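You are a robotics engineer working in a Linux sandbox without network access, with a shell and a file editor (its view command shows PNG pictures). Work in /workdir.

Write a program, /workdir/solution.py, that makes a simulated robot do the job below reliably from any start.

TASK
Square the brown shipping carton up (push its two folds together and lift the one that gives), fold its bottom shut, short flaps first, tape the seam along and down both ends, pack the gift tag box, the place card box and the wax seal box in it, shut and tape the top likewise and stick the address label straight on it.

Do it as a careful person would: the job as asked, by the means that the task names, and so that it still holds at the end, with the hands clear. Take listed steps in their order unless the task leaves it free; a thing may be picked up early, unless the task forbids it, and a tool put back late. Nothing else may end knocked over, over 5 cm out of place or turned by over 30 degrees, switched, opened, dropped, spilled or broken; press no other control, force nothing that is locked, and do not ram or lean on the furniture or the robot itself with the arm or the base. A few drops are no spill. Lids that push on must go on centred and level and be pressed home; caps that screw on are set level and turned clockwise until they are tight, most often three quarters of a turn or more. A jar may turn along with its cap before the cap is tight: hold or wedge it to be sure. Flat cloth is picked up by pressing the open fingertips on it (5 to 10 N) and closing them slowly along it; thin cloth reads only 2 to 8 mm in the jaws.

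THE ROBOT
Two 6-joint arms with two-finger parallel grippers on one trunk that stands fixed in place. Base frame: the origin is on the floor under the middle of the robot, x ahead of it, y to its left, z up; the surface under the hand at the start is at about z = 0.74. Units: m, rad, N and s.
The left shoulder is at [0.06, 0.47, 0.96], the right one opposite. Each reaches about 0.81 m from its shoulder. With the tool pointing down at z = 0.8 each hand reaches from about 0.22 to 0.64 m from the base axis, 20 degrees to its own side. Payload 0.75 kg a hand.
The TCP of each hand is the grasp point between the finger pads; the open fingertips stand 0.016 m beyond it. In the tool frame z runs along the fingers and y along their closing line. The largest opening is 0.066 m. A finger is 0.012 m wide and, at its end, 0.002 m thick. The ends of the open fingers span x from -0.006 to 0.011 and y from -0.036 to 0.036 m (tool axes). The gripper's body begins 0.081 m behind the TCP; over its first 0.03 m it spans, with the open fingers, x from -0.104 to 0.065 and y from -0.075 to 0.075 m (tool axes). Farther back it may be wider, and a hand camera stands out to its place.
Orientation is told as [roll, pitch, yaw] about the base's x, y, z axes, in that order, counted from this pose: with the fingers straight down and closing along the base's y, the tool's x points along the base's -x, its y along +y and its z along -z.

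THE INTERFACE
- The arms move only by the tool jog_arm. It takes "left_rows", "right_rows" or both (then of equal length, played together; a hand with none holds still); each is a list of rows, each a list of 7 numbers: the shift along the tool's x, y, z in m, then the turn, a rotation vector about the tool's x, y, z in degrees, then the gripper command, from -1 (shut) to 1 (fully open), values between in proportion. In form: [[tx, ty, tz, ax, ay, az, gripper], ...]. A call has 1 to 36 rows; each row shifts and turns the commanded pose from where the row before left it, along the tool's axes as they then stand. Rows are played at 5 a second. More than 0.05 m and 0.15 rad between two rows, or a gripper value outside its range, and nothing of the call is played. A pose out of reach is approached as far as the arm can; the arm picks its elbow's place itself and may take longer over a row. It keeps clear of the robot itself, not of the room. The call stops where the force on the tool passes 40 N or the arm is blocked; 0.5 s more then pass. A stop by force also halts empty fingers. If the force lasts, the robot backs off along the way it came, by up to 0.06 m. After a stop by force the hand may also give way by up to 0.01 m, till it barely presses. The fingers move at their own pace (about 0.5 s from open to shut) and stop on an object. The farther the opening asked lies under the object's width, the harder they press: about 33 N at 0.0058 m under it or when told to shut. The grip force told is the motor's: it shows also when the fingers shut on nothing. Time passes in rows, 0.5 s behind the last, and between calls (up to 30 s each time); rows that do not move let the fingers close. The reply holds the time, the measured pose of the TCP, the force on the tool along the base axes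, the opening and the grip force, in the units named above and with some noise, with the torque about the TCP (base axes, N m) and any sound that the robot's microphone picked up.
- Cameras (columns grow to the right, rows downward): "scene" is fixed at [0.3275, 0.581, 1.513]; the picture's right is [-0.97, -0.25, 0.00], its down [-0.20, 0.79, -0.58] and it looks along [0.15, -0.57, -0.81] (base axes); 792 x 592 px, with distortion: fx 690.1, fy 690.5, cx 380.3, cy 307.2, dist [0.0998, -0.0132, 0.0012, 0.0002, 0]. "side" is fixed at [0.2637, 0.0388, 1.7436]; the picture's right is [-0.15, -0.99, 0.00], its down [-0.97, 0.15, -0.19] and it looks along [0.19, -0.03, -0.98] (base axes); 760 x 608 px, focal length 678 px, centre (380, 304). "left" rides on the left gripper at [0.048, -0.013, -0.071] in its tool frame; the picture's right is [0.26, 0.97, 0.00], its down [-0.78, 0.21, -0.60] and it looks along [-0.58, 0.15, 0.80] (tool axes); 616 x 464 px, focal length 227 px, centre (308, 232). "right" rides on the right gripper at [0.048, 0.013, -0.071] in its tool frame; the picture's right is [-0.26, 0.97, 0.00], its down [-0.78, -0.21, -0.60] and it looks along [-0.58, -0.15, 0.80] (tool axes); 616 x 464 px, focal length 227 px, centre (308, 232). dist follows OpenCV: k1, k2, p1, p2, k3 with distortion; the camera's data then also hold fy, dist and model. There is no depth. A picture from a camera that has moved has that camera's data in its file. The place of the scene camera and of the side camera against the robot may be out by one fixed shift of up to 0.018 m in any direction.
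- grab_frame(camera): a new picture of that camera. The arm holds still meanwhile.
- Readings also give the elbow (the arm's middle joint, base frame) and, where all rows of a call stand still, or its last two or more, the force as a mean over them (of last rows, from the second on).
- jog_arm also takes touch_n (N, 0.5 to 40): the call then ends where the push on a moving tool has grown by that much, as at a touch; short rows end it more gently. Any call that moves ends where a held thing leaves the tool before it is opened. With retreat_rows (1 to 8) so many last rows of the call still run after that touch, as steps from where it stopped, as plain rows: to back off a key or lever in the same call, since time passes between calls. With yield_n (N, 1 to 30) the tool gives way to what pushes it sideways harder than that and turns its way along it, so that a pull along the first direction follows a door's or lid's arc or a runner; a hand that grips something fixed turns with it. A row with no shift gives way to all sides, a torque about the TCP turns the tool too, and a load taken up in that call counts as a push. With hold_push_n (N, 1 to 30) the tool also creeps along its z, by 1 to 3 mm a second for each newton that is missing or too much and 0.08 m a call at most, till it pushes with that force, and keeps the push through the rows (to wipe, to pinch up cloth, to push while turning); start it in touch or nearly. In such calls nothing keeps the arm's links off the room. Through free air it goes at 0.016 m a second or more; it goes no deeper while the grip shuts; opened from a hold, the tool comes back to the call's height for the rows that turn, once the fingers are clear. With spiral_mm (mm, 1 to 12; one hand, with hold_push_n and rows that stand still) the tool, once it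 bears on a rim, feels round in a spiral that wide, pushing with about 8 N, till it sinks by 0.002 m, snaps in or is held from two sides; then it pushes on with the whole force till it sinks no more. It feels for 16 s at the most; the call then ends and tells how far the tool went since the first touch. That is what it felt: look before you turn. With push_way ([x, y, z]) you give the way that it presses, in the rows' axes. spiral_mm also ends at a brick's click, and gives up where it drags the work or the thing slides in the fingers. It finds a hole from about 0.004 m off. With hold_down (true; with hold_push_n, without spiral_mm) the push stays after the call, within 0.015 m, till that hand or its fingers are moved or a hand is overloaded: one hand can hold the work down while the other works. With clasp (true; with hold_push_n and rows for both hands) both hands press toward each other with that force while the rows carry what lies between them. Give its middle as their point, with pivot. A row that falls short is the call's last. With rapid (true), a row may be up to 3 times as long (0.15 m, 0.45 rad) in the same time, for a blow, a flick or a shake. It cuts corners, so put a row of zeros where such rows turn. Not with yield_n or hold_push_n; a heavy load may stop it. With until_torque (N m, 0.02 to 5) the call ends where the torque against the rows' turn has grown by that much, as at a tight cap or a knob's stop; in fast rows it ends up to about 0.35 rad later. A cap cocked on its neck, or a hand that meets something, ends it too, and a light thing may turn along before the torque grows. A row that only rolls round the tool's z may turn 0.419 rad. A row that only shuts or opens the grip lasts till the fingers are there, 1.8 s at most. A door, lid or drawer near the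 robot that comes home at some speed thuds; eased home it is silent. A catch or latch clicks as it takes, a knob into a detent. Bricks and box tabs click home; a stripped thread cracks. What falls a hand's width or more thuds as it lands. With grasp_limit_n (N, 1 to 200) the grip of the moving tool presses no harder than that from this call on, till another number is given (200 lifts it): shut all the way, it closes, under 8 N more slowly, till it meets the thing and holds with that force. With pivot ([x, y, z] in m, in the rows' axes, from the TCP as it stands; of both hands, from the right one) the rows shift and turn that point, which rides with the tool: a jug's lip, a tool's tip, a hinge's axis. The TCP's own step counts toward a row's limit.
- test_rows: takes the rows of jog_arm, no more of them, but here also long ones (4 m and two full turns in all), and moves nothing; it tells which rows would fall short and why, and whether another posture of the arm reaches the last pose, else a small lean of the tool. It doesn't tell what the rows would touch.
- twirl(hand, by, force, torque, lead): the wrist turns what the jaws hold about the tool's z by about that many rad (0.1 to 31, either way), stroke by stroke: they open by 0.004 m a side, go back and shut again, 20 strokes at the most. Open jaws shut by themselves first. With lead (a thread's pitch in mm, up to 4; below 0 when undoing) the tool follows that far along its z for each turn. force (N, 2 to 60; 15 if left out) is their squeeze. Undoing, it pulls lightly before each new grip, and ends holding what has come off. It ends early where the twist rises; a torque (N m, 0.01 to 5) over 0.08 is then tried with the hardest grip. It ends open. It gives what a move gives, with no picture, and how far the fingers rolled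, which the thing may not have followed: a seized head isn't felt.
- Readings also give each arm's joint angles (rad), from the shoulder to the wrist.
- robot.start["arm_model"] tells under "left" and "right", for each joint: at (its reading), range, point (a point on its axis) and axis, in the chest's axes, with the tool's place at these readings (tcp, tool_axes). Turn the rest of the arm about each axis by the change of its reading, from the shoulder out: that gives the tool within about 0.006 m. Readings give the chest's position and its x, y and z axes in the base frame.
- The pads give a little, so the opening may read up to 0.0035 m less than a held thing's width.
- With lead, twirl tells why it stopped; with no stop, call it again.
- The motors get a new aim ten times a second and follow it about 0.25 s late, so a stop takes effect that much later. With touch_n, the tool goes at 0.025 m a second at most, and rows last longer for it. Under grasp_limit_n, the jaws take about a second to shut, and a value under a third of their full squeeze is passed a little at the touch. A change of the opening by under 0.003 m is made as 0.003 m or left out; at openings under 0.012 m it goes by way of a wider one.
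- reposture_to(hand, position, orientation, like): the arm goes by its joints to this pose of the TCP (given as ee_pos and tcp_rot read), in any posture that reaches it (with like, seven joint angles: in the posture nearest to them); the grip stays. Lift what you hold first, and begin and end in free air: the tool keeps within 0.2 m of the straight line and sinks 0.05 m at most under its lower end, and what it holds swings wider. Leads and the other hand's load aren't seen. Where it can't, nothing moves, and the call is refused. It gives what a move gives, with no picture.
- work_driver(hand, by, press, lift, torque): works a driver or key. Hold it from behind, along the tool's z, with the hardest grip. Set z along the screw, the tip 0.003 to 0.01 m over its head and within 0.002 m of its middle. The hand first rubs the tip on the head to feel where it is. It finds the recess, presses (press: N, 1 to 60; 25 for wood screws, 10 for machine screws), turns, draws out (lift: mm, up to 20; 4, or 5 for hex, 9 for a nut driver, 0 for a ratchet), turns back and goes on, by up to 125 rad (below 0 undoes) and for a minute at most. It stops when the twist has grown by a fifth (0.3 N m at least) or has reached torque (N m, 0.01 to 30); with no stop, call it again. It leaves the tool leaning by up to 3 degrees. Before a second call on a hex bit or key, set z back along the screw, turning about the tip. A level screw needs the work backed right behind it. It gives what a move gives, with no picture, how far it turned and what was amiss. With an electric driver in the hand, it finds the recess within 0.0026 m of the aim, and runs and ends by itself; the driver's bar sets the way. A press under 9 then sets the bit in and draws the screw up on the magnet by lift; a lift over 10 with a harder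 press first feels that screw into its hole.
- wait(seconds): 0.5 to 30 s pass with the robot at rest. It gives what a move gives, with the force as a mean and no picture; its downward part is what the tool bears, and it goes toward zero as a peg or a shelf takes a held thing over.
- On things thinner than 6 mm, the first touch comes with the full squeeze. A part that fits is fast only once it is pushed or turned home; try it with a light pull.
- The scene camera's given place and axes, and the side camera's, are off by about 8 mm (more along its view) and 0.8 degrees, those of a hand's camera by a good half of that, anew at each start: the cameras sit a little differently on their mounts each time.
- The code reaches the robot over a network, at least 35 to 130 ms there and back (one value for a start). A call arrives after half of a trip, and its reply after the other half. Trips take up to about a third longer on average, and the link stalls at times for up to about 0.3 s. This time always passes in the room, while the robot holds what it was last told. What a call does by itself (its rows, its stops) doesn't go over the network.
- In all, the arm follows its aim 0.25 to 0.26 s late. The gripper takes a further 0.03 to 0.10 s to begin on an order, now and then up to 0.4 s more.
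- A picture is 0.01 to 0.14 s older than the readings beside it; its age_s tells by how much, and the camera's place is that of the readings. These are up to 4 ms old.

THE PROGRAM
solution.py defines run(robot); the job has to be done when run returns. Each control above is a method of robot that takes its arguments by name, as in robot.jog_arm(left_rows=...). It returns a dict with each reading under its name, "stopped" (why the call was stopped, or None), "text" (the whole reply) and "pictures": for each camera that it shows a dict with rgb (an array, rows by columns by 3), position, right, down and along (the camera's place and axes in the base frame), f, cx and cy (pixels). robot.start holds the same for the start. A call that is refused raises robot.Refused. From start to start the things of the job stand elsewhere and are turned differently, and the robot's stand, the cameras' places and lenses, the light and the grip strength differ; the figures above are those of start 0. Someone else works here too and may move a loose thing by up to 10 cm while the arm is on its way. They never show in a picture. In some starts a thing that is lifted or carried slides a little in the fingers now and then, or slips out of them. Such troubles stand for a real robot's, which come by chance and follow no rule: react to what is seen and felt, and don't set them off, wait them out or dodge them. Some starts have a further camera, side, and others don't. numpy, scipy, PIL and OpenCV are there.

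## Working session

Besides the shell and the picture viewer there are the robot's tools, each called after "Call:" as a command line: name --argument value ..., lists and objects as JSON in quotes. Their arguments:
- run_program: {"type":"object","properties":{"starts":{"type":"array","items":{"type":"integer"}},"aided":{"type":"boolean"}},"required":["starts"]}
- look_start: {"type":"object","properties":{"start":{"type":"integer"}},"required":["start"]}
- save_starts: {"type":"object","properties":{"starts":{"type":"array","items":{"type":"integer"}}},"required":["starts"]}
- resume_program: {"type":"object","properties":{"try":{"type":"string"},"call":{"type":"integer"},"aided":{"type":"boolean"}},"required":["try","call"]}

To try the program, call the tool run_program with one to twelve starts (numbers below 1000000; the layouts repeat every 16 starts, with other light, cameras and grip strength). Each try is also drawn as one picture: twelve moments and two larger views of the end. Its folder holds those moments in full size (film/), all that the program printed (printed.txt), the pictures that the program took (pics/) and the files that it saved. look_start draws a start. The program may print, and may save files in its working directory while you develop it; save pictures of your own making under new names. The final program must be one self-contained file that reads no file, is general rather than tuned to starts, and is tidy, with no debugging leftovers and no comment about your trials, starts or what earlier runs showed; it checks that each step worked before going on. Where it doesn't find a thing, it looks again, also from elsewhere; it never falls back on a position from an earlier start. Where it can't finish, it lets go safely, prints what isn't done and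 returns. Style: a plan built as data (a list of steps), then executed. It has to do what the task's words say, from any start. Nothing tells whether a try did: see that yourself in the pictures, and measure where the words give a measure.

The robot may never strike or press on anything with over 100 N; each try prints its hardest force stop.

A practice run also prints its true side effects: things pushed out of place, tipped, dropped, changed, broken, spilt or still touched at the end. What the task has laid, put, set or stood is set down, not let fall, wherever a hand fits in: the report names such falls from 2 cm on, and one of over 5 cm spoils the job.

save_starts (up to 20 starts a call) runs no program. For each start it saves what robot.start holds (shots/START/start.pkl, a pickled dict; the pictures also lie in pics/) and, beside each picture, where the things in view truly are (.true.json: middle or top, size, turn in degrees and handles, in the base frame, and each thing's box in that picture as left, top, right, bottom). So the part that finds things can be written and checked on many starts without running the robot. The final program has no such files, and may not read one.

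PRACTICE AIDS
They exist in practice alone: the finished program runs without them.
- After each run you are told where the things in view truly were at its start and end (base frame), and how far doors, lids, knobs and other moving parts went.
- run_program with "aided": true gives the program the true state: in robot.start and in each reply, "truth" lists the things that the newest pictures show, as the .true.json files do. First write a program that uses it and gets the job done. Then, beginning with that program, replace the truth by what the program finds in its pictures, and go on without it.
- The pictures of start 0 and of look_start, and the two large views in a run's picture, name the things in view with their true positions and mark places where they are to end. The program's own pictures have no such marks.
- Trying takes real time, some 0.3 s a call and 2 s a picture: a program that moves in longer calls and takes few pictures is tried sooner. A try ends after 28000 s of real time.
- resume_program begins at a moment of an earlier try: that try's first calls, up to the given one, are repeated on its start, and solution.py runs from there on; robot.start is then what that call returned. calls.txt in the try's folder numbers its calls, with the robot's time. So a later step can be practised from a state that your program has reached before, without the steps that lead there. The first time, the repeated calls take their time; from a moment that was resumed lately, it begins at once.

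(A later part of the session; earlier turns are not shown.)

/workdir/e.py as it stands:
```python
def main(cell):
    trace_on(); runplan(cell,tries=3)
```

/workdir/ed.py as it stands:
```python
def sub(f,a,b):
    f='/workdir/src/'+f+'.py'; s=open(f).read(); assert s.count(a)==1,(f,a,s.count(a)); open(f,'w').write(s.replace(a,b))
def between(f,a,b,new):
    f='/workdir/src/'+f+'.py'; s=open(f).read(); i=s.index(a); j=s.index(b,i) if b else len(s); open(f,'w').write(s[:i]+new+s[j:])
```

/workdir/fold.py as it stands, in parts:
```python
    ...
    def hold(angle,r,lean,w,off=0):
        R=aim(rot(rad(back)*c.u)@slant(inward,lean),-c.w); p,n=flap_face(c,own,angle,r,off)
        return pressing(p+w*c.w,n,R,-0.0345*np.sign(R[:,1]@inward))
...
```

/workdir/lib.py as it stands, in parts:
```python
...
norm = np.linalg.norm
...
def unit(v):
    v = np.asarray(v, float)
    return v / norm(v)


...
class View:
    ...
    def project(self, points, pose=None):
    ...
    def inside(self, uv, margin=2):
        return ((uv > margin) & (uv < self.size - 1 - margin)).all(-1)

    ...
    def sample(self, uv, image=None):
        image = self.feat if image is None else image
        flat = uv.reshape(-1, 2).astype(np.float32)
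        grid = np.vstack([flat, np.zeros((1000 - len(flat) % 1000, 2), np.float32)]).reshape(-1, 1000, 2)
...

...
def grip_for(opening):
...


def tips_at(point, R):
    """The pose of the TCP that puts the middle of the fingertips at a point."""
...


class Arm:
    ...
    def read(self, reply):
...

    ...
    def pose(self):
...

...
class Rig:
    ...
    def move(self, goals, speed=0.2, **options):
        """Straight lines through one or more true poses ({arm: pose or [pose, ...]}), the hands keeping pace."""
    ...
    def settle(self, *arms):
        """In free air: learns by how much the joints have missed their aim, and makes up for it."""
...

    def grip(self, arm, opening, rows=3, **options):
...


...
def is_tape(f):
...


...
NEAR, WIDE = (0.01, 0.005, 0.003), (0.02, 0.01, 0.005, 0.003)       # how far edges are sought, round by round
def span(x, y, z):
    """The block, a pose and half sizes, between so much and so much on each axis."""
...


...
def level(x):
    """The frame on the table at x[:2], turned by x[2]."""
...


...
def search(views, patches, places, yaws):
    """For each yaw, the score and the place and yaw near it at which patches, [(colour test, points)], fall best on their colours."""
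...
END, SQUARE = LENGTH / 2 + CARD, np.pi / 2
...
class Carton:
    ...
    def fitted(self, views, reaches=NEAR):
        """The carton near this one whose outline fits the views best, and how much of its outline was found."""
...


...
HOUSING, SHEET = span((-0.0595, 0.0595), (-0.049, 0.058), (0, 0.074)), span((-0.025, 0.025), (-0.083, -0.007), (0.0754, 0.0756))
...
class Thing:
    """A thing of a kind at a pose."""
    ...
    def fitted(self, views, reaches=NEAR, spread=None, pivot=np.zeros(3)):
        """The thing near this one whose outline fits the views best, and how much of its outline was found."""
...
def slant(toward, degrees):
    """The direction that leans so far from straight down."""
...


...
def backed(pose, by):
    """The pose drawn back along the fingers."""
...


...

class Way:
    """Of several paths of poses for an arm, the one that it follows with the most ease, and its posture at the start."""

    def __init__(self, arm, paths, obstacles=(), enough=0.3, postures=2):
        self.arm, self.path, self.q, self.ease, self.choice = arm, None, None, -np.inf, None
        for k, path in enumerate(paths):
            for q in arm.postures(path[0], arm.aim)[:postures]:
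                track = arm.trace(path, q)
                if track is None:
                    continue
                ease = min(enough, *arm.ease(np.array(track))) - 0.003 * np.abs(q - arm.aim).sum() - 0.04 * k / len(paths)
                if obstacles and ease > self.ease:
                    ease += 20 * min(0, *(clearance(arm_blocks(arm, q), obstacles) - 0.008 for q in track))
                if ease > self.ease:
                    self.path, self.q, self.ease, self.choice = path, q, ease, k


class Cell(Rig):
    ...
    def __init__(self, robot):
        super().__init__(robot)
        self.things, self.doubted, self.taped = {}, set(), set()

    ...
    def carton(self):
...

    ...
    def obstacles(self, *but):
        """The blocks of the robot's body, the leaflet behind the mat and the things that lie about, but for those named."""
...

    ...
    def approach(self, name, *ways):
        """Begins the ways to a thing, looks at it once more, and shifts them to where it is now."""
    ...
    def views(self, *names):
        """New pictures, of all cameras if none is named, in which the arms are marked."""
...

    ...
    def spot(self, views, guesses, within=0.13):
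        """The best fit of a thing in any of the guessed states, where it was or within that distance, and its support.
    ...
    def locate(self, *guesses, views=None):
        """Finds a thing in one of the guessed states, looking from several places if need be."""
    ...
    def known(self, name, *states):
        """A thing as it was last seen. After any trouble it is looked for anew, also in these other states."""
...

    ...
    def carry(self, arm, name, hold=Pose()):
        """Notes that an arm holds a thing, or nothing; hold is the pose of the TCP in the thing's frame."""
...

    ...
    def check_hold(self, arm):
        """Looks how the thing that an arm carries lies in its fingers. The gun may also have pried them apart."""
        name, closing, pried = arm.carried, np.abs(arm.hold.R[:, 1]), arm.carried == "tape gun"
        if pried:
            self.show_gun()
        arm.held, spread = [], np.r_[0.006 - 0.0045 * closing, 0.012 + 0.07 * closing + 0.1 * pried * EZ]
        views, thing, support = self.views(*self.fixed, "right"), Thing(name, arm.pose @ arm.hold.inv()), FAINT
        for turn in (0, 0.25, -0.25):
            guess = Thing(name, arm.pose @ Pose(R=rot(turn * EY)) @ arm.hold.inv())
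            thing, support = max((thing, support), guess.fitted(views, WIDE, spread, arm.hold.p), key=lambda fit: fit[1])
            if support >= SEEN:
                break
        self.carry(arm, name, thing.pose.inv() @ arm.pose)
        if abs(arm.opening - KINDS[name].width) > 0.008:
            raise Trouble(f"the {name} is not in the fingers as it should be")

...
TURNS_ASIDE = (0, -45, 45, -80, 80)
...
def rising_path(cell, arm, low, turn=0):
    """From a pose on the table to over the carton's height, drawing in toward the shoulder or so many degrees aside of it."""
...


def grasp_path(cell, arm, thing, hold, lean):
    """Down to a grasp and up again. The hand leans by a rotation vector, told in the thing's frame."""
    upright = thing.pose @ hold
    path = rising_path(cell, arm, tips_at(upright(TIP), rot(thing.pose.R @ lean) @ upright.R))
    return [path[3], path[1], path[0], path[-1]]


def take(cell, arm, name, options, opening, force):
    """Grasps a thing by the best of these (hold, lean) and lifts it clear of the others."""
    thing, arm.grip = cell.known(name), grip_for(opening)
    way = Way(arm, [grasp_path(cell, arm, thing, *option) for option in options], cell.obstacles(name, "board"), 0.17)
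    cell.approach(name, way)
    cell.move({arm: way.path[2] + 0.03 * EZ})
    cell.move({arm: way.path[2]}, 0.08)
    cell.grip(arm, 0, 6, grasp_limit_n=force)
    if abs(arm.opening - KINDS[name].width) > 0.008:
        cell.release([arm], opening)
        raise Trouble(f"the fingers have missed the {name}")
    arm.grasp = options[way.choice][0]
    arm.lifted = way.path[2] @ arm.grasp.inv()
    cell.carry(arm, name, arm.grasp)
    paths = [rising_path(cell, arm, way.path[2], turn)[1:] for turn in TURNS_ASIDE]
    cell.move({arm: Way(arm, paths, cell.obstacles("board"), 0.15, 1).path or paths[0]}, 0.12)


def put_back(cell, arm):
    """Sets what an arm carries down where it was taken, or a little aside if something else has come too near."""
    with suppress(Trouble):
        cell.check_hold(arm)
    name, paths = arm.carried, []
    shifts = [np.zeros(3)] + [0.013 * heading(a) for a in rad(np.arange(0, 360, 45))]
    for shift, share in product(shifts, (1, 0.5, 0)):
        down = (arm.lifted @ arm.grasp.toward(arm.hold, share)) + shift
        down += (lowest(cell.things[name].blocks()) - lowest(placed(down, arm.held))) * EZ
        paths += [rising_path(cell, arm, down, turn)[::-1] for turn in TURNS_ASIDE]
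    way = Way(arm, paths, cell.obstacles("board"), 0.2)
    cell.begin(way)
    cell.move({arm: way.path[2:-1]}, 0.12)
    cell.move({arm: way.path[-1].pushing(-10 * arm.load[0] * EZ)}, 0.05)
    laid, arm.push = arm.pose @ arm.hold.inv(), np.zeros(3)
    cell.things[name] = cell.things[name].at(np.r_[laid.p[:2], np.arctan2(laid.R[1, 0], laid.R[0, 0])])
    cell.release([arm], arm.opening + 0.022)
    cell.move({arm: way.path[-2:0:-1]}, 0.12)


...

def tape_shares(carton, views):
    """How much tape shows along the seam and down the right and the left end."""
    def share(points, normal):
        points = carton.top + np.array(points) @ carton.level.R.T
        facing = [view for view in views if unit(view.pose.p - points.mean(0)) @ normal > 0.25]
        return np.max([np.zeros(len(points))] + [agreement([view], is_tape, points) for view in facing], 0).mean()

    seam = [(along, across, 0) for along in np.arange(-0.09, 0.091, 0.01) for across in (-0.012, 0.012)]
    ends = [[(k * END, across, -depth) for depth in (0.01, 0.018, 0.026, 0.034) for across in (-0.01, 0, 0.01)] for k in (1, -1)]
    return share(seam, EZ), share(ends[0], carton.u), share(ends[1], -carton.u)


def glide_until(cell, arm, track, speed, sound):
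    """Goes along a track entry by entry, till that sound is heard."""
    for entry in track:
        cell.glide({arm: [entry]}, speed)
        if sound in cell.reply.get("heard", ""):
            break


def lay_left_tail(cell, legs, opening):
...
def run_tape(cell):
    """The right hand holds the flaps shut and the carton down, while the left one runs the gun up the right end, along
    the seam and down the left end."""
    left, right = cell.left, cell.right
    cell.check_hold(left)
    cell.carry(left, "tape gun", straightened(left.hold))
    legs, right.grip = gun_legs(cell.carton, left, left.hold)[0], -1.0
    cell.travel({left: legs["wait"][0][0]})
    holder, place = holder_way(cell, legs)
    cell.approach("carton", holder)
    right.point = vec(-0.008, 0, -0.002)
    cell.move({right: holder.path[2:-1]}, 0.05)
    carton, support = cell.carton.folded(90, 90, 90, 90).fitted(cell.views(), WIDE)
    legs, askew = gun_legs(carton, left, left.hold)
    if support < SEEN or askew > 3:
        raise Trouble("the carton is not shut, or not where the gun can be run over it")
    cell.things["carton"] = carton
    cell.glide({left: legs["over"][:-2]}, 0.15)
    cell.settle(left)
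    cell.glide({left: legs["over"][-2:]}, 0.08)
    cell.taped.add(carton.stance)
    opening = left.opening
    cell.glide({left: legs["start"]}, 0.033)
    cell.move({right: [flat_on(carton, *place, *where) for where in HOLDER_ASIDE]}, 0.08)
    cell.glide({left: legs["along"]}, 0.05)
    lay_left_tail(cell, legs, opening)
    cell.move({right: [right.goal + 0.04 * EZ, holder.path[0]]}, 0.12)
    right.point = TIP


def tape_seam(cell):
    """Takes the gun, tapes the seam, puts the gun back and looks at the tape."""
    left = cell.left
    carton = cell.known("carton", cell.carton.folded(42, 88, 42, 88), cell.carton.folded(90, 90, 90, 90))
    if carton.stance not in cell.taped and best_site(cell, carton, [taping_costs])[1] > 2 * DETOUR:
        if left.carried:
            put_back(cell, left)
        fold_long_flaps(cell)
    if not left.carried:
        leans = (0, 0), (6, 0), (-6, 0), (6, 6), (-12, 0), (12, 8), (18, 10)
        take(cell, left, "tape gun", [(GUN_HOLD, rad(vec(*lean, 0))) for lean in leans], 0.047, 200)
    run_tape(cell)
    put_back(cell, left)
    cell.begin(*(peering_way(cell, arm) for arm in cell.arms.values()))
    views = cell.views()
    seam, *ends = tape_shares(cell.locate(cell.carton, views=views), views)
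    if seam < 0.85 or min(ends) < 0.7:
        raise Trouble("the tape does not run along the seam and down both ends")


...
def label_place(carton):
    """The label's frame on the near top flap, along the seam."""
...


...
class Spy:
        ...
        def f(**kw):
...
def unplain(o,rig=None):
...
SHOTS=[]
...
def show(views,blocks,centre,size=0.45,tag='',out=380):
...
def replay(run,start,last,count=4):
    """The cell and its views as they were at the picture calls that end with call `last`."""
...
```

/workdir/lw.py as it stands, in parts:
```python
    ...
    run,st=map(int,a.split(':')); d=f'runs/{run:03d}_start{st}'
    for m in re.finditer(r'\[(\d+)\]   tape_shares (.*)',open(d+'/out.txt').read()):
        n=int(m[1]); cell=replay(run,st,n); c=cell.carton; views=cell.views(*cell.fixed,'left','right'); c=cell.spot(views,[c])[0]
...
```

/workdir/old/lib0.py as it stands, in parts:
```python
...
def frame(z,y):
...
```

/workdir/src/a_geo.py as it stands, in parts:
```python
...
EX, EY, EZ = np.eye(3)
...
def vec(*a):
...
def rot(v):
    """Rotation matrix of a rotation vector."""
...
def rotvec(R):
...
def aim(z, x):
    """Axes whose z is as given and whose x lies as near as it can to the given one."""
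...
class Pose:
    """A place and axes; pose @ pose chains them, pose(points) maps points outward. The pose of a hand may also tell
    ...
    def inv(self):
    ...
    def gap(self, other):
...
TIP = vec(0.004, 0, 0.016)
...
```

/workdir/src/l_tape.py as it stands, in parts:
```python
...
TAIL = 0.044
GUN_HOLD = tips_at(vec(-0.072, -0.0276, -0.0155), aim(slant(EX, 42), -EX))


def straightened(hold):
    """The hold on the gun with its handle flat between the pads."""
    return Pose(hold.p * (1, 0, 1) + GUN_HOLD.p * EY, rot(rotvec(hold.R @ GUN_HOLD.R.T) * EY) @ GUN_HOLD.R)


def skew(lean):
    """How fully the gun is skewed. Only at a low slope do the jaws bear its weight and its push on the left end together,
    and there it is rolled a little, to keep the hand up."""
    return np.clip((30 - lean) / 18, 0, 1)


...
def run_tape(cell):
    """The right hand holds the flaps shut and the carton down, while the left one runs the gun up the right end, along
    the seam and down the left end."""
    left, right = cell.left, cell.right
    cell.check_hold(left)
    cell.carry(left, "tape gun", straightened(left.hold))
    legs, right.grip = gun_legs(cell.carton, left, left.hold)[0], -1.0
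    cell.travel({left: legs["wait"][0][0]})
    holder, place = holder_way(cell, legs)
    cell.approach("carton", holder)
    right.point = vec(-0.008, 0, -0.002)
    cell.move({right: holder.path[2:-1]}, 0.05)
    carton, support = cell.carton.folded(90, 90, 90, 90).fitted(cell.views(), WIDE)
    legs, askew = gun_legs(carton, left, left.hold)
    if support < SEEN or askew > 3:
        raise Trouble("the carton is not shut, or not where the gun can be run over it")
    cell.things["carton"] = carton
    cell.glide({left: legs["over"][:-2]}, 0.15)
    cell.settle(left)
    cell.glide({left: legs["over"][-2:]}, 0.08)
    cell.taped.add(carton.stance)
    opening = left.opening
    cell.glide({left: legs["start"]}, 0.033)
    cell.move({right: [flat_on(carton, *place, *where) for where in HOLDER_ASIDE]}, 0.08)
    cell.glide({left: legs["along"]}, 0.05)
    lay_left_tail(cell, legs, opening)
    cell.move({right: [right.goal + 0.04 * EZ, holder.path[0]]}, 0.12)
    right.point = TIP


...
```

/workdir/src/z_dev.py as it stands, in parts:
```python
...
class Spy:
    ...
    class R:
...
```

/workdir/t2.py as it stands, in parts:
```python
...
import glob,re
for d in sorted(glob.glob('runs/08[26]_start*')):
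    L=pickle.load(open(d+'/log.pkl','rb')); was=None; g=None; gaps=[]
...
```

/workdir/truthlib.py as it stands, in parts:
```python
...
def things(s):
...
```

```bash
cd /workdir; grep -n "^def aim" -A7 src/a_geo.py; python3 - <<'E'
from ed import *
between('j_pack','def grasp_path','    cell.grip(arm, 0, 6','''def grasp_path(cell, arm, thing, hold, lean):
    """From where the hand's camera sees a thing down to a grasp, and up again. The hand leans by a rotation vector, told
    in the thing's frame. The gun is so long that it is looked at from farther back and above."""
    upright = thing.pose @ hold
    low = tips_at(upright(TIP), rot(thing.pose.R @ lean) @ upright.R)
    path = rising_path(cell, arm, low)
    first, look = path[3], path[1]
    if thing.name == "tape gun":
        first = look = backed(tips_at(path[2](TIP), aim(low.R[:, 2] - 0.5 * EZ, low.R[:, 0])), 0.09)
    return [first, look, low + 0.035 * EZ, low, path[-1]]


def take(cell, arm, name, options, opening, force):
    """Grasps a thing by the best of these (hold, lean) and lifts it clear of the others."""
    thing, arm.grip = cell.known(name), grip_for(opening)
    way = Way(arm, [grasp_path(cell, arm, thing, *option) for option in options], cell.obstacles(name, "board"), 0.17)
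    cell.approach(name, way)
    cell.move({arm: way.path[2]})
    cell.settle(arm)
    cell.move({arm: way.path[3]}, 0.08)
''')
between('j_pack','    arm.grasp = options[way.choice][0]','    cell.move({arm: Way(arm, paths, cell.obstacles("board"), 0.15','''    place = cell.things[name].level
    if name not in cell.homes or place.gap(cell.homes[name])[0] > 0.04:
        cell.homes[name] = place
    arm.grasp = options[way.choice][0]
    arm.lifted = cell.homes[name] @ place.inv() @ way.path[3] @ arm.grasp.inv()
    cell.carry(arm, name, arm.grasp)
    paths = [rising_path(cell, arm, way.path[3], turn)[1:] for turn in TURNS_ASIDE]
''')
sub('j_pack','where it was taken, or','where it was first taken, or')
sub('f_cell','self.things, self.doubted, self.taped = {}, set(), set()','self.things, self.homes, self.doubted, self.taped = {}, {}, set(), set()')
between('l_tape','GUN_HOLD = tips_at','def skew','\n\n')
sub('l_tape','    cell.carry(left, "tape gun", straightened(left.hold))\n','')
sub('f_cell','class Way:','''GUN_HOLD = tips_at(vec(-0.072, -0.0276, -0.0155), aim(slant(EX, 42), -EX))


def straightened(hold):
    """The hold on the gun with its handle flat between the pads, as it comes to lie once its weight is off them."""
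    return Pose(hold.p * (1, 0, 1) + GUN_HOLD.p * EY, rot(rotvec(hold.R @ GUN_HOLD.R.T) * EY) @ GUN_HOLD.R)


class Way:''')
sub('f_cell','''        self.carry(arm, name, thing.pose.inv() @ arm.pose)
''','''        hold = thing.pose.inv() @ arm.pose
        self.carry(arm, name, straightened(hold) if pried else hold)
''')
E
sed -n 1,12p src/l_tape.py; sed -n 24,57p src/z_dev.py | cut -c1-260; sed -n 100,108p src/z_dev.py | cut -c1-420;  sed -n 160,165p src/z_dev.py | cut -c1-300; cat src/m_label.py
```

```text
54:def aim(z, x):
55-    """Axes whose z is as given and whose x lies as near as it can to the given one."""
56-    z = unit(z)
57-    x = unit(x - z * (z @ np.asarray(x, float)))
58-    return np.column_stack([x, np.cross(z, x), z])
59-
60-
61-class Pose:
# ---------------------------------------------------------------- taping a seam

TAIL = 0.044


def skew(lean):
    """How fully the gun is skewed. Only at a low slope do the jaws bear its weight and its push on the left end together,
    and there it is rolled a little, to keep the hand up."""
    return np.clip((30 - lean) / 18, 0, 1)


def gun_on(carton, hold, along, depth, face, lean, force=0.0, off=0.0):
def plain(o):
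    if isinstance(o,Arm): return {'@':'ArmRef','hand':o.hand}
    if type(o).__name__ in globals() and hasattr(o,'__dict__'): return {'@':type(o).__name__,**{k:plain(v) for k,v in o.__dict__.items()}}
    if isinstance(o,dict): return {k:plain(v) for k,v in o.items()}
    if isinstance(o,(list,tuple)): return type(o)(plain(v) for v in o)
    return o
def unplain(o,rig=None):
    if isinstance(o,dict):
        if o.get('@')=='ArmRef': return rig.arms[o['hand']]
        if '@' in o:
            x=object.__new__(globals()[o['@']]); x.__dict__.update({k:unplain(v,rig) for k,v in o.items() if k!='@'}); return x
        return {k:unplain(v,rig) for k,v in o.items()}
    if isinstance(o,(list,tuple)): return type(o)(unplain(v,rig) for v in o)
    return o
def state(rig):
    return pickle.loads(pickle.dumps(dict(n=NCALL[0],truth=TRUTH,arms={h:plain(a.__dict__) for h,a in rig.arms.items()},rig=plain({k:v for k,v in rig.__dict__.items() if k not in('robot','reply','arms','left','right')}))))
def checkpoint(rig,name):
    pickle.dump(state(rig),open(f'ck_{name}.pkl','wb')); print(f'== checkpoint {name} call {NCALL[0]} t={rig.reply.get("t")}')
def restore(robot,path):
    if isinstance(path,tuple):
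        import glob
        d=glob.glob(f'/workdir/runs/{path[0]:03d}_'+(f'start{path[2]}' if len(path)>2 else '*'))[0]; e=[e for e in pickle.load(open(d+'/log.pkl','rb')) if e['n']==path[1]][0]
        st=e.get('state')
        if st is None:
            st=pickle.load(open(sorted(glob.glob(d+'/ck_*.pkl'))[0],'rb')); st['n']=e['n']
            for h,a in e['arms'].items(): st['arms'][h].update(aim=a['aim'],trend=a['trend'],bias=a['bias'],command=plain(Pose(*a['cmd'])),push=a['push'],load=a['load'])
    else: st=pickle.load(open(path,'rb'))
    rig=object.__new__(Cell); rig.things={}; rig.doubted=set(); rig.taped=set(); rig.robot=robot; rig.arms={}; rig.reply=robot.start if robot else {}
    for h,d in st['arms'].items():
        a=object.__new__(Arm); a.point=TIP; a.held=[]; a.adrift=a.pinching=False; a.carried=a.grasp=a.lifted=None; a.hold=Pose(); a.__dict__.update(unplain(d)); rig.arms[h]=a
    rig.left,rig.right=rig.arms['left'],rig.arms['right']; rig.__dict__.update(unplain(st['rig'],rig)); NCALL[0]=st['n']; TRUTH.update(st['truth'])
    if robot and 'left_ee_pos' in robot.start and robot.start.get('t'):
        for a in rig.arms.values(): a.read(robot.start)
    return rig
def trace_on():
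    g=Thing.fitted; last=[0]
    def fit(*a,**k): r=g(*a,**k); last[0]=r[1]; (a[0].name=='label') and print(f'[{NCALL[0]}]   label',np.round((a[0].pose.inv()@r[0].pose).p*1e3),round(deg(a[0].pose.gap(r[0].pose)[1]),1),round(r[1],2)); return r
    Thing.fitted=fit
    logged(Cell,'spot',lambda r,c,v,g,*a: f'{brief(r[0])} s={r[1]:.2f} d={np.round((r[0].x[:2]-g[0].x[:2])*1e3)}')
    logged(Cell,'check_hold',lambda r,c,a: f'{np.round(a.hold.p,4)} {np.round(deg(rotvec(a.hold.R@(GUN_HOLD if a.carried=="tape gun" else box_hold(a.carried)).R.T)),1)} gap {a.opening} s={last[0]:.2f}')
    logged(None,'best_site',lambda r,*a: f'{np.round(r[0].x[:2],3)} {deg(r[0].x[2]):.0f} gain {r[1]:.1f}')
    logged(None,'tape_shares',lambda r,*a: f'{np.round(r,2)} tails {tails(*a)}'); logged(None,"seen_inside",lambda r,*a: r)
    logged(None,'gun_legs',lambda r,*a: f'askew {r[1]:.1f}')
def tails(carton,views):
    out=[]
    for k in (1,-1):
        F=[v for v in views if unit(v.pose.p-carton.top-k*END*carton.u)@(k*carton.u)>0.25]
        out.append(max([sum(agreement([v],is_tape,np.array([carton.top+k*END*carton.u-d*EZ for d in np.arange(0.005,0.08,0.01)]))>0.5)*10 for v in F],default=-1))
    return [int(x) for x in out]
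# ---------------------------------------------------------------- the address label

SLOPES = (55, 45, 35, 27)


def label_axes(ahead, slope, swing, roll):
    """The hand's axes with the label's end between the pads: it runs ahead and down, and the hand is swung in its plane."""
    R = aim(slant(ahead, slope), roll * np.cross(ahead, EZ))
    return rot(roll * rad(swing) * R[:, 1]) @ R


def label_place(carton):
    """The label's frame on the near top flap, along the seam."""
    return Pose(carton.top - 0.04 * carton.w, carton.level.R @ rot(-SQUARE * EZ))


def laying_path(carton, slope, swing, roll):
    """The label's far end comes down first and the rest follows it; then the fingers draw back."""
    first, touch = 0.04 - 0.065 * np.sin(rad(slope)), 0.065 * np.cos(rad(slope))
    steps = [(first, touch + over) for over in (0.053, 0.018, 0.003)] + [(-0.0244, 0.009), (-0.045, 0.009), (-0.06, 0.012), (-0.08, 0.04)]
    return [tips_at(label_place(carton)((0, along, height)), label_axes(carton.u, slope, swing, roll)) for along, height in steps]


def laying_way(cell, swing, roll):
    """The hand lies as flat as the carton's top lets it."""
    paths = [laying_path(cell.carton, slope, swing, roll) for slope in SLOPES]
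    return Way(cell.left, paths, cell.obstacles("carton") + placed(Pose(-0.008 * EZ), cell.carton.blocks()), 0.2)


def smoothing_path(carton, lean):
    """The fingertips press the label's far end, its middle and its near end."""
    def press(along, force, height):
        touch = pressing(label_place(carton)(along * EY), EZ, aim(slant(-carton.u, lean), -carton.u))
        return [touch + height * EZ, touch, touch.pushing(-force * EZ), touch, touch + height * EZ]

    far, middle, near = press(0.028, 6, 0.012), press(0.003, 9, 0.008), press(-0.026, 6, 0.025)
    return [far[0] + (0.05 * EZ + 0.01 * carton.u)] + far + middle + [middle[1] + 0.025 * EZ] + near + [near[-1] + 0.04 * EZ]


def take_label(cell):
    """The left hand pinches the label's free end and peels it off the feeder."""
    arm, feeder = cell.left, cell.known("label feeder")
    ahead, arm.grip, paths = feeder.pose.R[:, 1], -1.0, []
    holds = [hold for hold in product((0, 25, -25, 45, -45), (1, -1)) if laying_way(cell, *hold).ease > 0.05]
    arm.grip, options = grip_for(0.05), [(slope, *hold) for slope in (*SLOPES, 22) for hold in holds]
    for slope, swing, roll in options:
        grasp = tips_at(feeder.pose((0, -0.072, 0.0765 + 0.006 * np.sin(rad(abs(swing))))), label_axes(ahead, slope, swing, roll))
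        paths.append([backed(grasp, 0.025) + 0.05 * EZ, backed(grasp, 0.025), grasp, grasp + 0.006 * EZ,
                      grasp + (0.03 * EZ - 0.005 * ahead), grasp + 0.09 * EZ])
    way = Way(arm, paths, cell.obstacles("label feeder"), 0.15)
    cell.approach("label feeder", way)
    cell.move({arm: way.path[2]}, 0.04)
    arm.grip = -1.0
    cell.move({arm: way.path[3]}, 0.008)
    cell.stay([arm], 3)
    cell.move({arm: way.path[4:]}, 0.04)
    cell.label_hold = options[way.choice][1:]
    if agreement(cell.views(*cell.fixed, "left"), is_dark, cell.things["label feeder"].pose(FEEDER.patches[1][1])).mean() < 0.05:
        cell.release([arm], 0.03)
        raise Trouble("the label has not come off the feeder")
    cell.carry(arm, "label")


def stick_label(cell):
    """The left hand lays the label on the top; the right one presses it on, and holds it while the left one lets go."""
    left, right = cell.left, cell.right
    carton = cell.known("carton")
    if not left.carried:
        take_label(cell)
    lay = laying_way(cell, *cell.label_hold)
    cell.approach("carton", lay)
    cell.move({left: lay.path[2:4]}, 0.03)
    right.grip = grip_for(0.02)
    press = Way(right, [smoothing_path(cell.carton, lean) for lean in (12, 22, 32, 42)])
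    cell.begin(press)
    cell.move({right: press.path[2:9]}, 0.035)
    cell.release([left], 0.012)
    cell.move({left: lay.path[4:]}, 0.03)
    cell.move({right: press.path[9:]}, 0.04)
    cell.watch(carton.top)
    views = cell.views()
    carton = cell.locate(cell.carton, views=views)
    label, support = Thing("label", label_place(carton)).fitted(views, WIDE)
    if support < SEEN or label.pose.gap(label_place(carton))[1] > rad(10):
        raise Trouble("the label does not lie straight on the top")
```

```bash
cd /workdir; sed -i 's/rig.things={}; rig.doubted/rig.things={}; rig.homes={}; rig.doubted/' src/z_dev.py; ./mk e.py; grep -h "tape_shares" runs/086_start{108,96,97,103}/out.txt | cut -c1-80; grep -h -B3 "  label" runs/086_start106/out.txt | cut -c1-150 | head; cat > t1.py <<'E'
from lib import *
for st,n in ((108,207),(96,207),(97,233),(106,563)):
    cell=replay(86,st,n); V=cell.views(); c=cell.locate(cell.carton,views=V)
    print(st,[v.name for v in V],tape_shares(c,V))
    for v in V:
        t=is_tape(v.stack[...,:3]); v.rgb=v.rgb.copy(); e=cv2.morphologyEx(np.uint8(t),cv2.MORPH_GRADIENT,np.ones((2,2),np.uint8))>0; v.rgb[e]=(0,255,0)
        v.rgb=np.where(v.hidden[...,None]>0,v.rgb//2+np.uint8([0,0,100]),v.rgb)
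    show(V,[span((-0.1,0.1),(-0.012,0.012),(0,0)) and (Pose(c.top,c.level.R),vec(0.1,0.012,0))],c.top,0.34,f'{st}')
    SHOTS.append(np.zeros_like(SHOTS[0]))
E
python3 t1.py
```

```text
[207]   tape_shares [0.42 1.   1.  ] tails [60, 40]
[281]   tape_shares [0.43 1.   1.  ] tails [60, 60]
[353]   tape_shares [0.43 1.   1.  ] tails [60, 60]
[207]   tape_shares [1. 0. 0.] tails [0, 0]
[280]   tape_shares [1. 0. 1.] tails [0, 60]
[355]   tape_shares [1. 0. 1.] tails [0, 60]
[235]   tape_shares [0.88 1.   0.99] tails [40, 40]
[506]   tape_shares [0.91 1.   0.  ] tails [60, 20]
[206]   tape_shares [0.91 1.   0.  ] tails [60, 0]
[279]   tape_shares [0.99 1.   0.01] tails [60, 0]
[354]   tape_shares [1.   1.   0.49] tails [60, 20]
[535]   spot label feeder [0.3767 0.3039 0.74  ] -93.8 s=0.82 d=[-1. -0.]
[549]   spot upright [0.4412 0.0458] [-72.8  88.4  89.7  90.   90.1  90. ] s=0.83 d=[ 0. -2.]
[563]   spot upright [0.4395 0.0495] [-73.4  90.7  89.7  90.   90.1  90. ] s=0.85 d=[-2.  4.]
[563]   label [0. 0. 0.] 0.0 0.0
--
[577]   spot label feeder [0.3769 0.3039 0.74  ] -93.6 s=0.60 d=[-0. -0.]
[591]   spot upright [0.4404 0.0471] [-73.   87.9  89.7  90.   90.1  90. ] s=0.86 d=[ 1. -3.]
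[605]   spot upright [0.4396 0.0496] [-73.4  90.6  89.6  90.   90.1  90. ] s=0.82 d=[-1.  3.]
[605]   label [0. 0. 0.] 0.0 0.0
--
108 ['scene', 'left', 'right'] (np.float64(0.4188452943375236), np.float64(0.9999989122152328), np.float64(0.9980289886395136))
96 ['scene', 'left', 'right'] (np.float64(1.0), np.float64(0.0009166094629714886), np.float64(0.0))Traceback (most recent call last):
  File "/workdir/t1.py", line 3, in <module>
    cell=replay(86,st,n); V=cell.views(); c=cell.locate(cell.carton,views=V)
                                            ~~~~~~~~~~~^^^^^^^^^^^^^^^^^^^^^
  File "/workdir/lib.py", line 1221, in locate
    self.watch(*lookout)
    ~~~~~~~~~~^^^^^^^^^^
  File "/workdir/lib.py", line 1183, in watch
    self.travel(goals)
    ~~~~~~~~~~~^^^^^^^
  File "/workdir/lib.py", line 1149, in travel
    self.swing({arm: route[4:] if hopping else [route[1], route[2], route[4], route[5]] for arm, route in routes.items()})
    ~~~~~~~~~~^^^^^^^^^^^^^^^^^^^^^^^^^^^^^^^^^^^^^^^^^^^^^^^^^^^^^^^^^^^^^^^^^^^^^^^^^^^^^^^^^^^^^^^^^^^^^^^^^^^^^^^^^^^^
  File "/workdir/lib.py", line 564, in swing
    self.glide({arm: [(q, np.zeros(3)) for q in route] for arm, route in routes.items()})
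    ~~~~~~~~~~^^^^^^^^^^^^^^^^^^^^^^^^^^^^^^^^^^^^^^^^^^^^^^^^^^^^^^^^^^^^^^^^^^^^^^^^^^^
  File "/workdir/lib.py", line 546, in glide
    self.play(fine, **options)
    ~~~~~~~~~^^^^^^^^^^^^^^^^^
  File "/workdir/lib.py", line 529, in play
    reply = self.call("jog_arm", **rows, **options)
  File "/workdir/lib.py", line 508, in call
    self.reply = getattr(self.robot, control)(**arguments)
                 ~~~~~~~^^^^^^^^^^^^^^^^^^^^^
AttributeError: 'R' object has no attribute 'jog_arm'
```

View /workdir/shots.png

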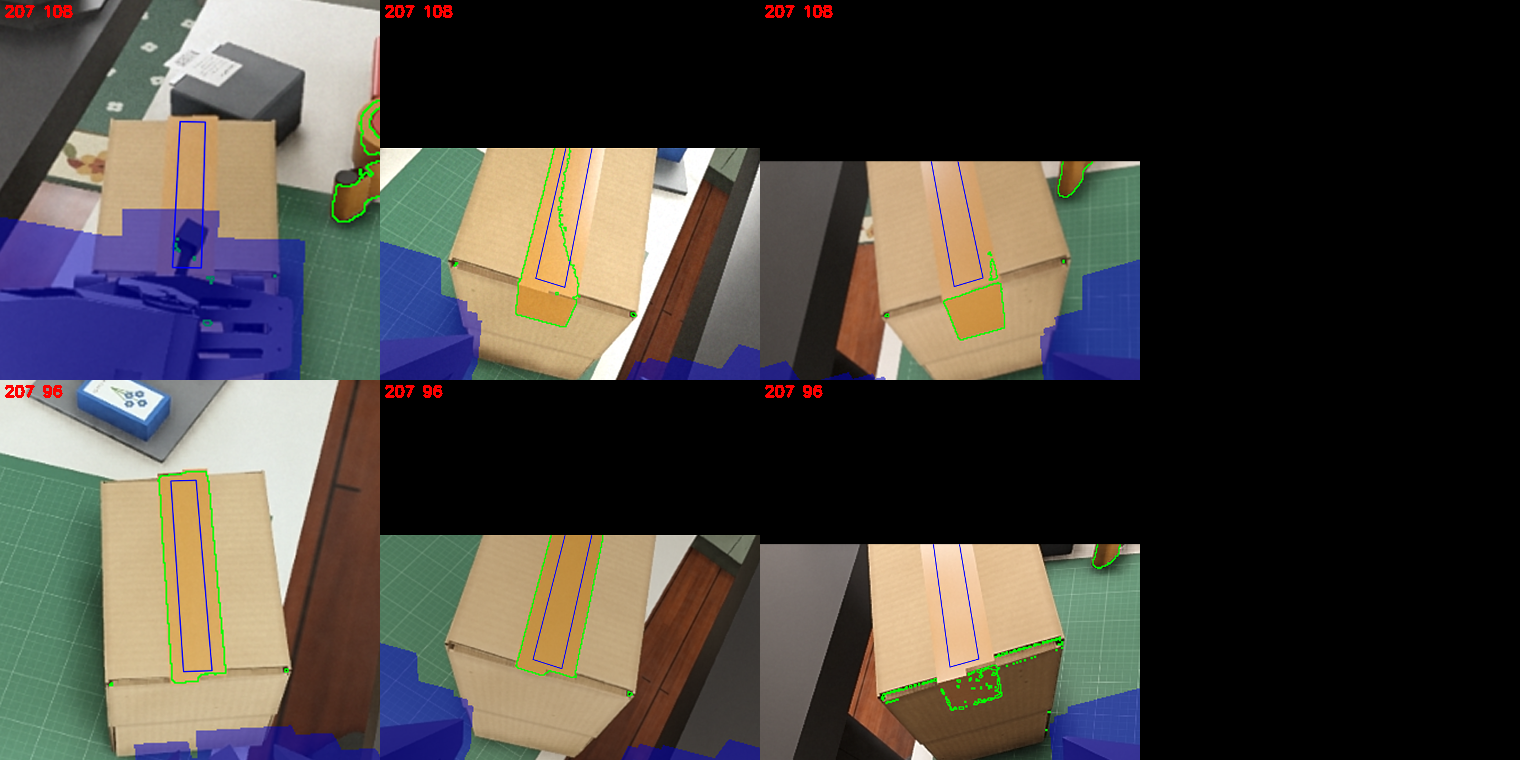

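```bash
cd /workdir; sed -n '/^class View/,/^def peak/p' src/b_vis.py | head -90; cat > t3.py <<'E'
from lib import *
import glob,re
def contrast(view,P,aside):
    pts=P[:,None]+np.array([0,-1,1])[:,None]*aside; uv=view.project(pts); f=view.sample(uv,view.stack)[...,:3]
    seen=(view.inside(uv)&(view.sample(uv,view.hidden)==0)).all(1)
    return norm((f[:,:1]-f[:,1:])*(0.4,1,1),axis=-1).min(1)*seen
R=[]
for d in sorted(glob.glob('runs/08[26]_start*')):
    run,st=map(int,re.findall(r'\d+',d))
    for m in list(re.finditer(r'\[(\d+)\]   tape_shares (.*)',open(d+'/out.txt').read())):
        n=int(m[1])
        try: cell=replay(run,st,n); cell.fixed.pop('side',None); V=cell.views()
        except Exception as e: continue
        c=cell.spot(V,[cell.carton])[0]
        def face(pts,normal):
            P=c.top+np.array(pts)@c.level.R.T
            return np.max([np.zeros(len(P))]+[contrast(v,P,0.042*c.w) for v in V if unit(v.pose.p-P.mean(0))@normal>0.25],0)
        seam=face([(a,b,0) for a in np.arange(-0.1,0.101,0.02) for b in (-0.009,0.009)],EZ).reshape(-1,2).mean(1)
        ends=[face([(k*END,b,-d) for d in (0.011,0.028,0.05) for b in (-0.008,0,0.008)],k*c.u).reshape(-1,3).mean(1) for k in (1,-1)]
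        I=lambda v:' '.join('%2d'%x for x in np.round(np.array(v)*100))
        print(run,'%3d'%st,n,c.stance[:3],I(seam[[0,1,-2,-1]]),'min',I([seam[1:-1].min()]),'| R',I(ends[0]),'| L',I(ends[1]),'|',m[2])
E
OMP_NUM_THREADS=1 python3 t3.py
```

```text
class View:
    """A picture with its camera. Its features are log brightness, log green/red and log green/blue."""

    def __init__(self, name, picture, pose, white=(5.45, 0, 0.02)):
        self.name, self.pose, self.rgb = name, pose, np.asarray(picture["rgb"])
        self.f = vec(picture["f"], picture.get("fy", picture["f"]))
        self.c = vec(picture["cx"], picture["cy"])
        self.dist = picture.get("dist")
        self.size = vec(*self.rgb.shape[1::-1])
        self.hidden = np.zeros(self.rgb.shape[:2], np.uint8)
        self.log = log = np.log(cv2.GaussianBlur(self.rgb.astype(np.float32), (0, 0), 0.6) + 12)
        self.feat = np.dstack([log.mean(2), log[..., 1] - log[..., 0], log[..., 1] - log[..., 2]])
        self.balance(white)

    def balance(self, white):
        """Stacks the features, counted from those of the bare table, on the picture's own colours."""
        self.white, self.maps = white, {}
        self.stack = np.dstack([self.feat - np.float32(white), np.exp(self.log)])

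    def depth(self, points):
        return (np.asarray(points) - self.pose.p) @ self.pose.R[:, 2]

    def project(self, points, pose=None):
        pose = pose or self.pose
        X = (np.asarray(points, float) - pose.p) @ pose.R
        xy = X[..., :2] / np.maximum(X[..., 2:], 1e-3)
        if self.dist is not None:
            k1, k2, p1, p2, k3 = self.dist
            x, y = xy[..., 0], xy[..., 1]
            r2 = np.minimum(x * x + y * y, 2.0)
            k = 1 + r2 * (k1 + r2 * (k2 + r2 * k3))
            xy = np.stack([x * k + 2 * p1 * x * y + p2 * (r2 + 2 * x * x),
                           y * k + p1 * (r2 + 2 * y * y) + 2 * p2 * x * y], -1)
        return xy * self.f + self.c

    def inside(self, uv, margin=2):
        return ((uv > margin) & (uv < self.size - 1 - margin)).all(-1)

    def cover(self, solid, mask):
        """Paints a convex solid's shadow into a mask, and returns which of its corners go round it."""
        uv = np.float32(np.clip(self.project(solid), -4000, 4000))
        hull = cv2.convexHull(uv, returnPoints=False)[:, 0]
        cv2.fillConvexPoly(mask, np.int32(uv[hull] * 16), 1, shift=4)
        return hull

    def hide(self, solids):
        for solid in solids:
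            if self.depth(solid).min() > -0.005:
                self.cover(solid, self.hidden)

    def behind(self, solids):
        """The same view with these solids marked as well."""
        view = copy(self)
        view.hidden, view.maps = self.hidden.copy(), {}
        view.hide(solids)
        return view

    def sample(self, uv, image=None):
        image = self.feat if image is None else image
        flat = uv.reshape(-1, 2).astype(np.float32)
        grid = np.vstack([flat, np.zeros((1000 - len(flat) % 1000, 2), np.float32)]).reshape(-1, 1000, 2)
        out = cv2.remap(image, grid[..., 0], grid[..., 1], cv2.INTER_LINEAR, borderMode=cv2.BORDER_REPLICATE)
        return out.reshape((-1,) + image.shape[2:])[:len(flat)].reshape(uv.shape[:-1] + image.shape[2:])

    def across(self, points, along, outward):
        """Where edge points lie in the picture, the edge's normal there, and pixels per metre along it."""
        uv = self.project(points)
        t = self.project(points + 1e-3 * along) - uv
        n = t[:, ::-1] * (-1, 1) / (norm(t, axis=1, keepdims=True) + 1e-12)
        k = ((self.project(points + 1e-3 * outward) - uv) * n).sum(1)
        return uv, n * np.where(k < 0, -1, 1)[:, None], np.abs(k) * 1e3

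    def profile(self, uv, n, reach, image=None):
        """Half-pixel steps across an edge: the steps, what is seen there, and whether it is in the picture."""
        d = np.arange(-reach, reach + 0.01, 0.5)
        line = uv[:, None] + d[None, :, None] * n[:, None]
        t = (n[:, ::-1] * (-1.5, 1.5))[:, None]
        return d, sum(self.sample(line + k * t, image) for k in (-1, 0, 1)) / 3, self.inside(line)


def peak(d, score):
82  33 250 upt 24 22 46 44 min 22 | R 39 39 37 | L  0  0  0 | [ 1.    1.   -0.29] tails [60, 20]
82  38 226 upt  0  0 47 49 min  0 | R 44 44 46 | L  0  0  0 | [0.57 1.   0.17] tails [60, 0]
82  38 304 upt  0  0 47 50 min  0 | R 45 45 47 | L  0  0  0 | [0.59 1.   0.02] tails [60, 0]
82  38 382 upt  0  0 48 48 min  0 | R 47 46 46 | L  0  0  0 | [0.6  0.99 0.  ] tails [60, 0]
82  40 248 upt 46 48 25 46 min  0 | R 53 53 52 | L  0  0  0 | [1.   0.99 1.  ] tails [60, 40]
82  40 522 upr 50 48 49 44 min  0 | R 45 48 50 | L 12 37 24 | [1.   0.98 1.  ] tails [80, 80]
82  40 601 upr 48 48 49 42 min  0 | R 46 49 50 | L 12 32 27 | [1.   0.98 1.  ] tails [80, 50]
82  41 267 upt 40 37 49 50 min 36 | R 46 47 47 | L  0  0  0 | [1.   0.99 0.9 ] tails [60, 60]
82  41 575 upr 41 39 49 47 min 38 | R 48 48 52 | L  0  0 29 | [1.   0.99 1.  ] tails [80, 80]
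82  44 226 upt  0  0 45 45 min  0 | R 37 39 41 | L  0  0  0 | [1.   0.94 0.38] tails [60, 10]
82  44 307 upt  0  0 46 43 min  0 | R 39 41 40 | L  0  0  1 | [1.   0.94 0.79] tails [60, 30]
82  44 569 upr 38 41 47 46 min  0 | R 40 41 44 | L 54 54 49 | [1.   0.92 1.  ] tails [80, 80]
82  46 233 upt 21 20 46 46 min 17 | R 42 44 43 | L 37 35  1 | [1.   0.98 0.99] tails [60, 40]
82  46 483 upr 23 20 46 47 min 18 | R 38 42 44 | L  1  2  4 | [ 1.    0.97 -0.3 ] tails [80, 20]
82  46 560 upr 22 21 47 47 min 18 | R 38 42 44 | L 48 46  4 | [1.   0.97 0.99] tails [80, 60]
82  46 638 upr 24 21 47 47 min 19 | R 39 44 44 | L 46 41  6 | [1.   0.98 0.99] tails [80, 60]
82  47 251 upt  0  0 47 48 min  0 | R 47 47  1 | L  0  0  1 | [ 1.    0.95 -0.29] tails [40, 0]
82  47 329 upt  0  0 47 46 min  0 | R 48 48 48 | L  0  0 39 | [1.   0.99 0.99] tails [60, 60]
82  47 589 upr 16 16 47 46 min  0 | R 45 46 47 | L 49 49 45 | [1.   0.97 1.  ] tails [80, 80]
82  52 248 upt 38 36 49 48 min 24 | R 26 26 27 | L  0 31 47 | [1.   0.97 0.87] tails [60, 40]
82  52 517 upr 51 40 49 50 min 40 | R 33 27 27 | L 56 54 54 | [1.   0.96 1.  ] tails [80, 80]
86 101 222 upt 45 42 41 43 min 39 | R 46 46 46 | L 50  1  0 | [1.   1.   0.47] tails [60, 20]
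86 101 295 upt 45 41 42 43 min 39 | R 46 47 47 | L 48 47  1 | [1. 1. 1.] tails [60, 40]
86 102 209 upt 39 39 38 36 min 37 | R 52 55 52 | L  2  1  1 | [1. 1. 0.] tails [60, 0]
86 102 283 upt 40 41 38 38 min 37 | R 51 53 56 | L  2  1  1 | [1. 1. 0.] tails [60, 0]
86 102 357 upt 41 41 38 36 min 37 | R 52 51 53 | L  2  1  1 | [1. 1. 0.] tails [60, 0]
86 103 206 upt 24 27 18 19 min 18 | R 49 49 50 | L  5  2  1 | [0.91 1.   0.  ] tails [60, 0]
86 103 279 upt 27 28 21 20 min 21 | R 51 51 51 | L  3  2  1 | [0.99 1.   0.01] tails [60, 0]
86 103 354 upt 27 27 22 22 min 22 | R 51 51 51 | L 37  2  3 | [1.   1.   0.49] tails [60, 20]
86 104 250 upt 42 42 41 34 min 41 | R 49 49  2 | L  1  1  1 | [1. 1. 0.] tails [40, 0]
86 104 323 upt 41 42 41 35 min 40 | R 50 50  2 | L  1  1  1 | [1. 1. 0.] tails [40, 0]
86 106 217 upt 38 38 36 38 min 36 | R 50 48 48 | L  1  1  1 | [1. 1. 0.] tails [60, 0]
86 106 290 upt 39 36 37 37 min 35 | R 50 49 49 | L 51 48  1 | [1. 1. 1.] tails [60, 40]
86 106 523 upr 41 38 37 38 min 36 | R 47 43 43 | L 54 52  2 | [1. 1. 1.] tails [80, 60]
86 108 207 upt 32 27 16 17 min 10 | R 44 44 46 | L 51 50  1 | [0.42 1.   1.  ] tails [60, 40]
86 108 281 upt 33 28 16 18 min  9 | R 45 45 47 | L 49 51 51 | [0.43 1.   1.  ] tails [60, 60]
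86 108 353 upt 32 28 17 17 min 12 | R 44 45 46 | L 52 51 50 | [0.43 1.   1.  ] tails [60, 60]
86 109 278 upt 33 36 41 45 min 36 | R 53 54 54 | L  2  1  1 | [1. 1. 0.] tails [60, 0]
86  96 207 upt 36 41 39 39 min 37 | R 15 14  2 | L  2  1  1 | [1. 0. 0.] tails [0, 0]
86  96 280 upt 33 41 38 39 min 38 | R 15 14  2 | L 43 42 40 | [1. 0. 1.] tails [0, 60]
86  96 355 upt 34 41 38 39 min 36 | R 16 14  2 | L 44 43 41 | [1. 0. 1.] tails [0, 60]
86  97 235 upt 20 20 39 43 min 20 | R 42 40  1 | L 42 40  1 | [0.88 1.   0.99] tails [40, 40]
86  97 506 upr 23 20 38 44 min 20 | R 38 36  1 | L  1  1  2 | [0.91 1.   0.  ] tails [60, 20]
86  98 230 upt 44 38 37 24 min 28 | R 51 51 50 | L 44 41 39 | [1. 1. 1.] tails [60, 60]
86  98 450 upr 46 38 34 25 min 34 | R 50 50 53 | L 39 38 41 | [1. 1. 1.] tails [80, 80]
```

```bash
cd /workdir; python3 - <<'E'
from ed import *
between('l_tape','def tape_shares','def glide_until','''def tape_shares(carton, views):
    """How much tape shows along the seam and down the right and the left end. Gloss and shade change the tape's colour,
    so it is told by how it differs from the card to both sides."""
    def share(places, normal):
        points = carton.top + np.array(places)[:, None] @ carton.level.R.T + np.outer((0, -0.042, 0.042), carton.w)
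        seen, taped = np.zeros((2, len(places)), bool)
        for view in views:
            uv = view.project(points)
            shown = (view.inside(uv) & (view.sample(uv, view.hidden) == 0)).all(1) & (unit(view.pose.p - points[0, 0]) @ normal > 0.25)
            f = view.sample(uv) * (0.4, 1, 1)
            seen |= shown
            taped |= shown & (norm(f[:, :1] - f[:, 1:], axis=-1).min(1) > 0.08)
        return taped.sum() / max(seen.sum(), len(places) / 2)

    seam = [(along, across, 0) for along in np.arange(-0.1, 0.101, 0.01) for across in (-0.009, 0.009)]
    ends = [[(k * END, across, -depth) for depth in (0.011, 0.028) for across in (-0.008, 0, 0.008)] for k in (1, -1)]
    return share(seam, EZ), share(ends[0], carton.u), share(ends[1], -carton.u)


''')
sub('l_tape','min(ends) < 0.7:','min(ends) < (0.8 if cell.taped.count(carton.stance) < 3 else 0.4):')
sub('l_tape','cell.taped.add(carton.stance)','cell.taped.append(carton.stance)')
sub('f_cell','{}, {}, set(), set()','{}, {}, set(), []')
sub('z_dev','rig.__dict__.update(unplain(st[\'rig\'],rig));','rig.__dict__.update(unplain(st[\'rig\'],rig)); rig.taped=list(rig.taped);')
E
grep -n "is_tape" src/*.py | cut -c1-120; ./mk e.py; cat > t1.py <<'E'
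from lib import *
import glob,re
for d in sorted(glob.glob('runs/086_start*')):
    run,st=map(int,re.findall(r'\d+',d))
    for m in list(re.finditer(r'\[(\d+)\]   tape_shares (.*)',open(d+'/out.txt').read())):
        cell=replay(run,st,int(m[1])); V=cell.views(); c=cell.spot(V,[cell.carton])[0]; print(st,np.round(tape_shares(c,V),2),end='; ')
print()
for run,st,n in ((86,106,563),(86,98,None),(82,41,None),(82,46,None)):
    n=n or int(re.search(r'\[(\d+)\]   label ',open(f'runs/{run:03d}_start{st}/out.txt').read())[1])
    cell=replay(run,st,n); cell.fixed.pop('side',None); V=cell.views(); c=cell.spot(V,[cell.carton])[0]
    lab=Thing('label',label_place(c)); print(st,[round(lab.fitted([v],WIDE)[1],2) for v in V],lab.fitted(V,WIDE)[1],[np.round(v.sample(v.project(lab.pose(np.array([[0,0.0,0],[0,0.07,0]]))),v.stack)[:,:3],2).tolist() for v in V])
    for v in V: v.rgb=np.where(v.hidden[...,None]>0,v.rgb//2+np.uint8([0,0,100]),v.rgb)
    if st in (106,98): show(V,[(lab.pose,SHEET[1])],c.top,0.3,f'{st}'); SHOTS.append(np.zeros_like(SHOTS[0]))
E
python3 t1.py
```

```text
src/d_models.py:7:def is_tape(f):
src/d_models.py:12:    return is_card(f) | is_tape(f)
src/d_models.py:46:    return is_carton(inner) & ((outer[..., 2] - outer[..., 1] < 0.16) | ((outer[..., 1] < -0.36) & ~i
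src/z_dev.py:164:        out.append(max([sum(agreement([v],is_tape,np.array([carton.top+k*END*carton.u-d*EZ for d in np.
101 [1.  1.  0.5]; 101 [1. 1. 1.]; 102 [1. 1. 0.]; 102 [1. 1. 0.]; 102 [1. 1. 0.]; 103 [1. 1. 0.]; 103 [1. 1. 0.]; 103 [1.  1.  0.5]; 104 [1. 1. 0.]; 104 [1. 1. 0.]; 106 [1. 1. 0.]; 106 [1. 1. 1.]; 106 [1. 1. 1.]; 108 [0.98 1.   1.  ]; 108 [0.98 1.   1.  ]; 108 [0.98 1.   1.  ]; 109 [1. 1. 0.]; 96 [1. 1. 0.]; 96 [1. 1. 1.]; 96 [1. 1. 1.]; 97 [1. 1. 1.]; 97 [1. 1. 0.]; 98 [1. 1. 1.]; 98 [1. 1. 1.]; 
106 [0.0, 0.0, 0.0] 0.0 [[[-0.7300000190734863, -0.009999999776482582, -0.009999999776482582], [-1.059999942779541, -0.019999999552965164, -0.029999999329447746]], [[0.009999999776482582, 0.009999999776482582, -0.029999999329447746], [-0.3100000023841858, -0.12999999523162842, 0.20999999344348907]], [[-0.03999999910593033, -0.0, 0.0], [-0.25, -0.1599999964237213, 0.23999999463558197]]]
98 [np.float64(0.86), 0.0, 0.0] 0.8620689655172413 [[[0.019999999552965164, 0.009999999776482582, -0.019999999552965164], [-0.28999999165534973, -0.14000000059604645, 0.23000000417232513]], [[0.019999999552965164, 0.0, -0.009999999776482582], [-0.2800000011920929, -0.15000000596046448, 0.23000000417232513]], [[0.009999999776482582, 0.0, -0.019999999552965164], [-0.30000001192092896, -0.14000000059604645, 0.23000000417232513]]]
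41 [np.float64(0.86), 0.0, 0.0] 0.8620689655172413 [[[-0.029999999329447746, 0.009999999776482582, -0.009999999776482582], [-0.3400000035762787, -0.15000000596046448, 0.23999999463558197]], [[0.07999999821186066, 0.019999999552965164, -0.019999999552965164], [-0.18000000715255737, -0.14000000059604645, 0.2199999988079071]], [[-0.019999999552965164, 0.0, -0.019999999552965164], [-0.3400000035762787, -0.12999999523162842, 0.20999999344348907]]]
46 [np.float64(0.86), 0.0, np.float64(0.59)] 0.875 [[[0.009999999776482582, 0.009999999776482582, -0.009999999776482582], [-0.28999999165534973, -0.12999999523162842, 0.1899999976158142]], [[-0.05000000074505806, -0.029999999329447746, -0.009999999776482582], [-0.3199999928474426, -0.1599999964237213, 0.20000000298023224]], [[-0.05000000074505806, 0.0, -0.019999999552965164], [-0.30000001192092896, -0.12999999523162842, 0.1899999976158142]]]
```

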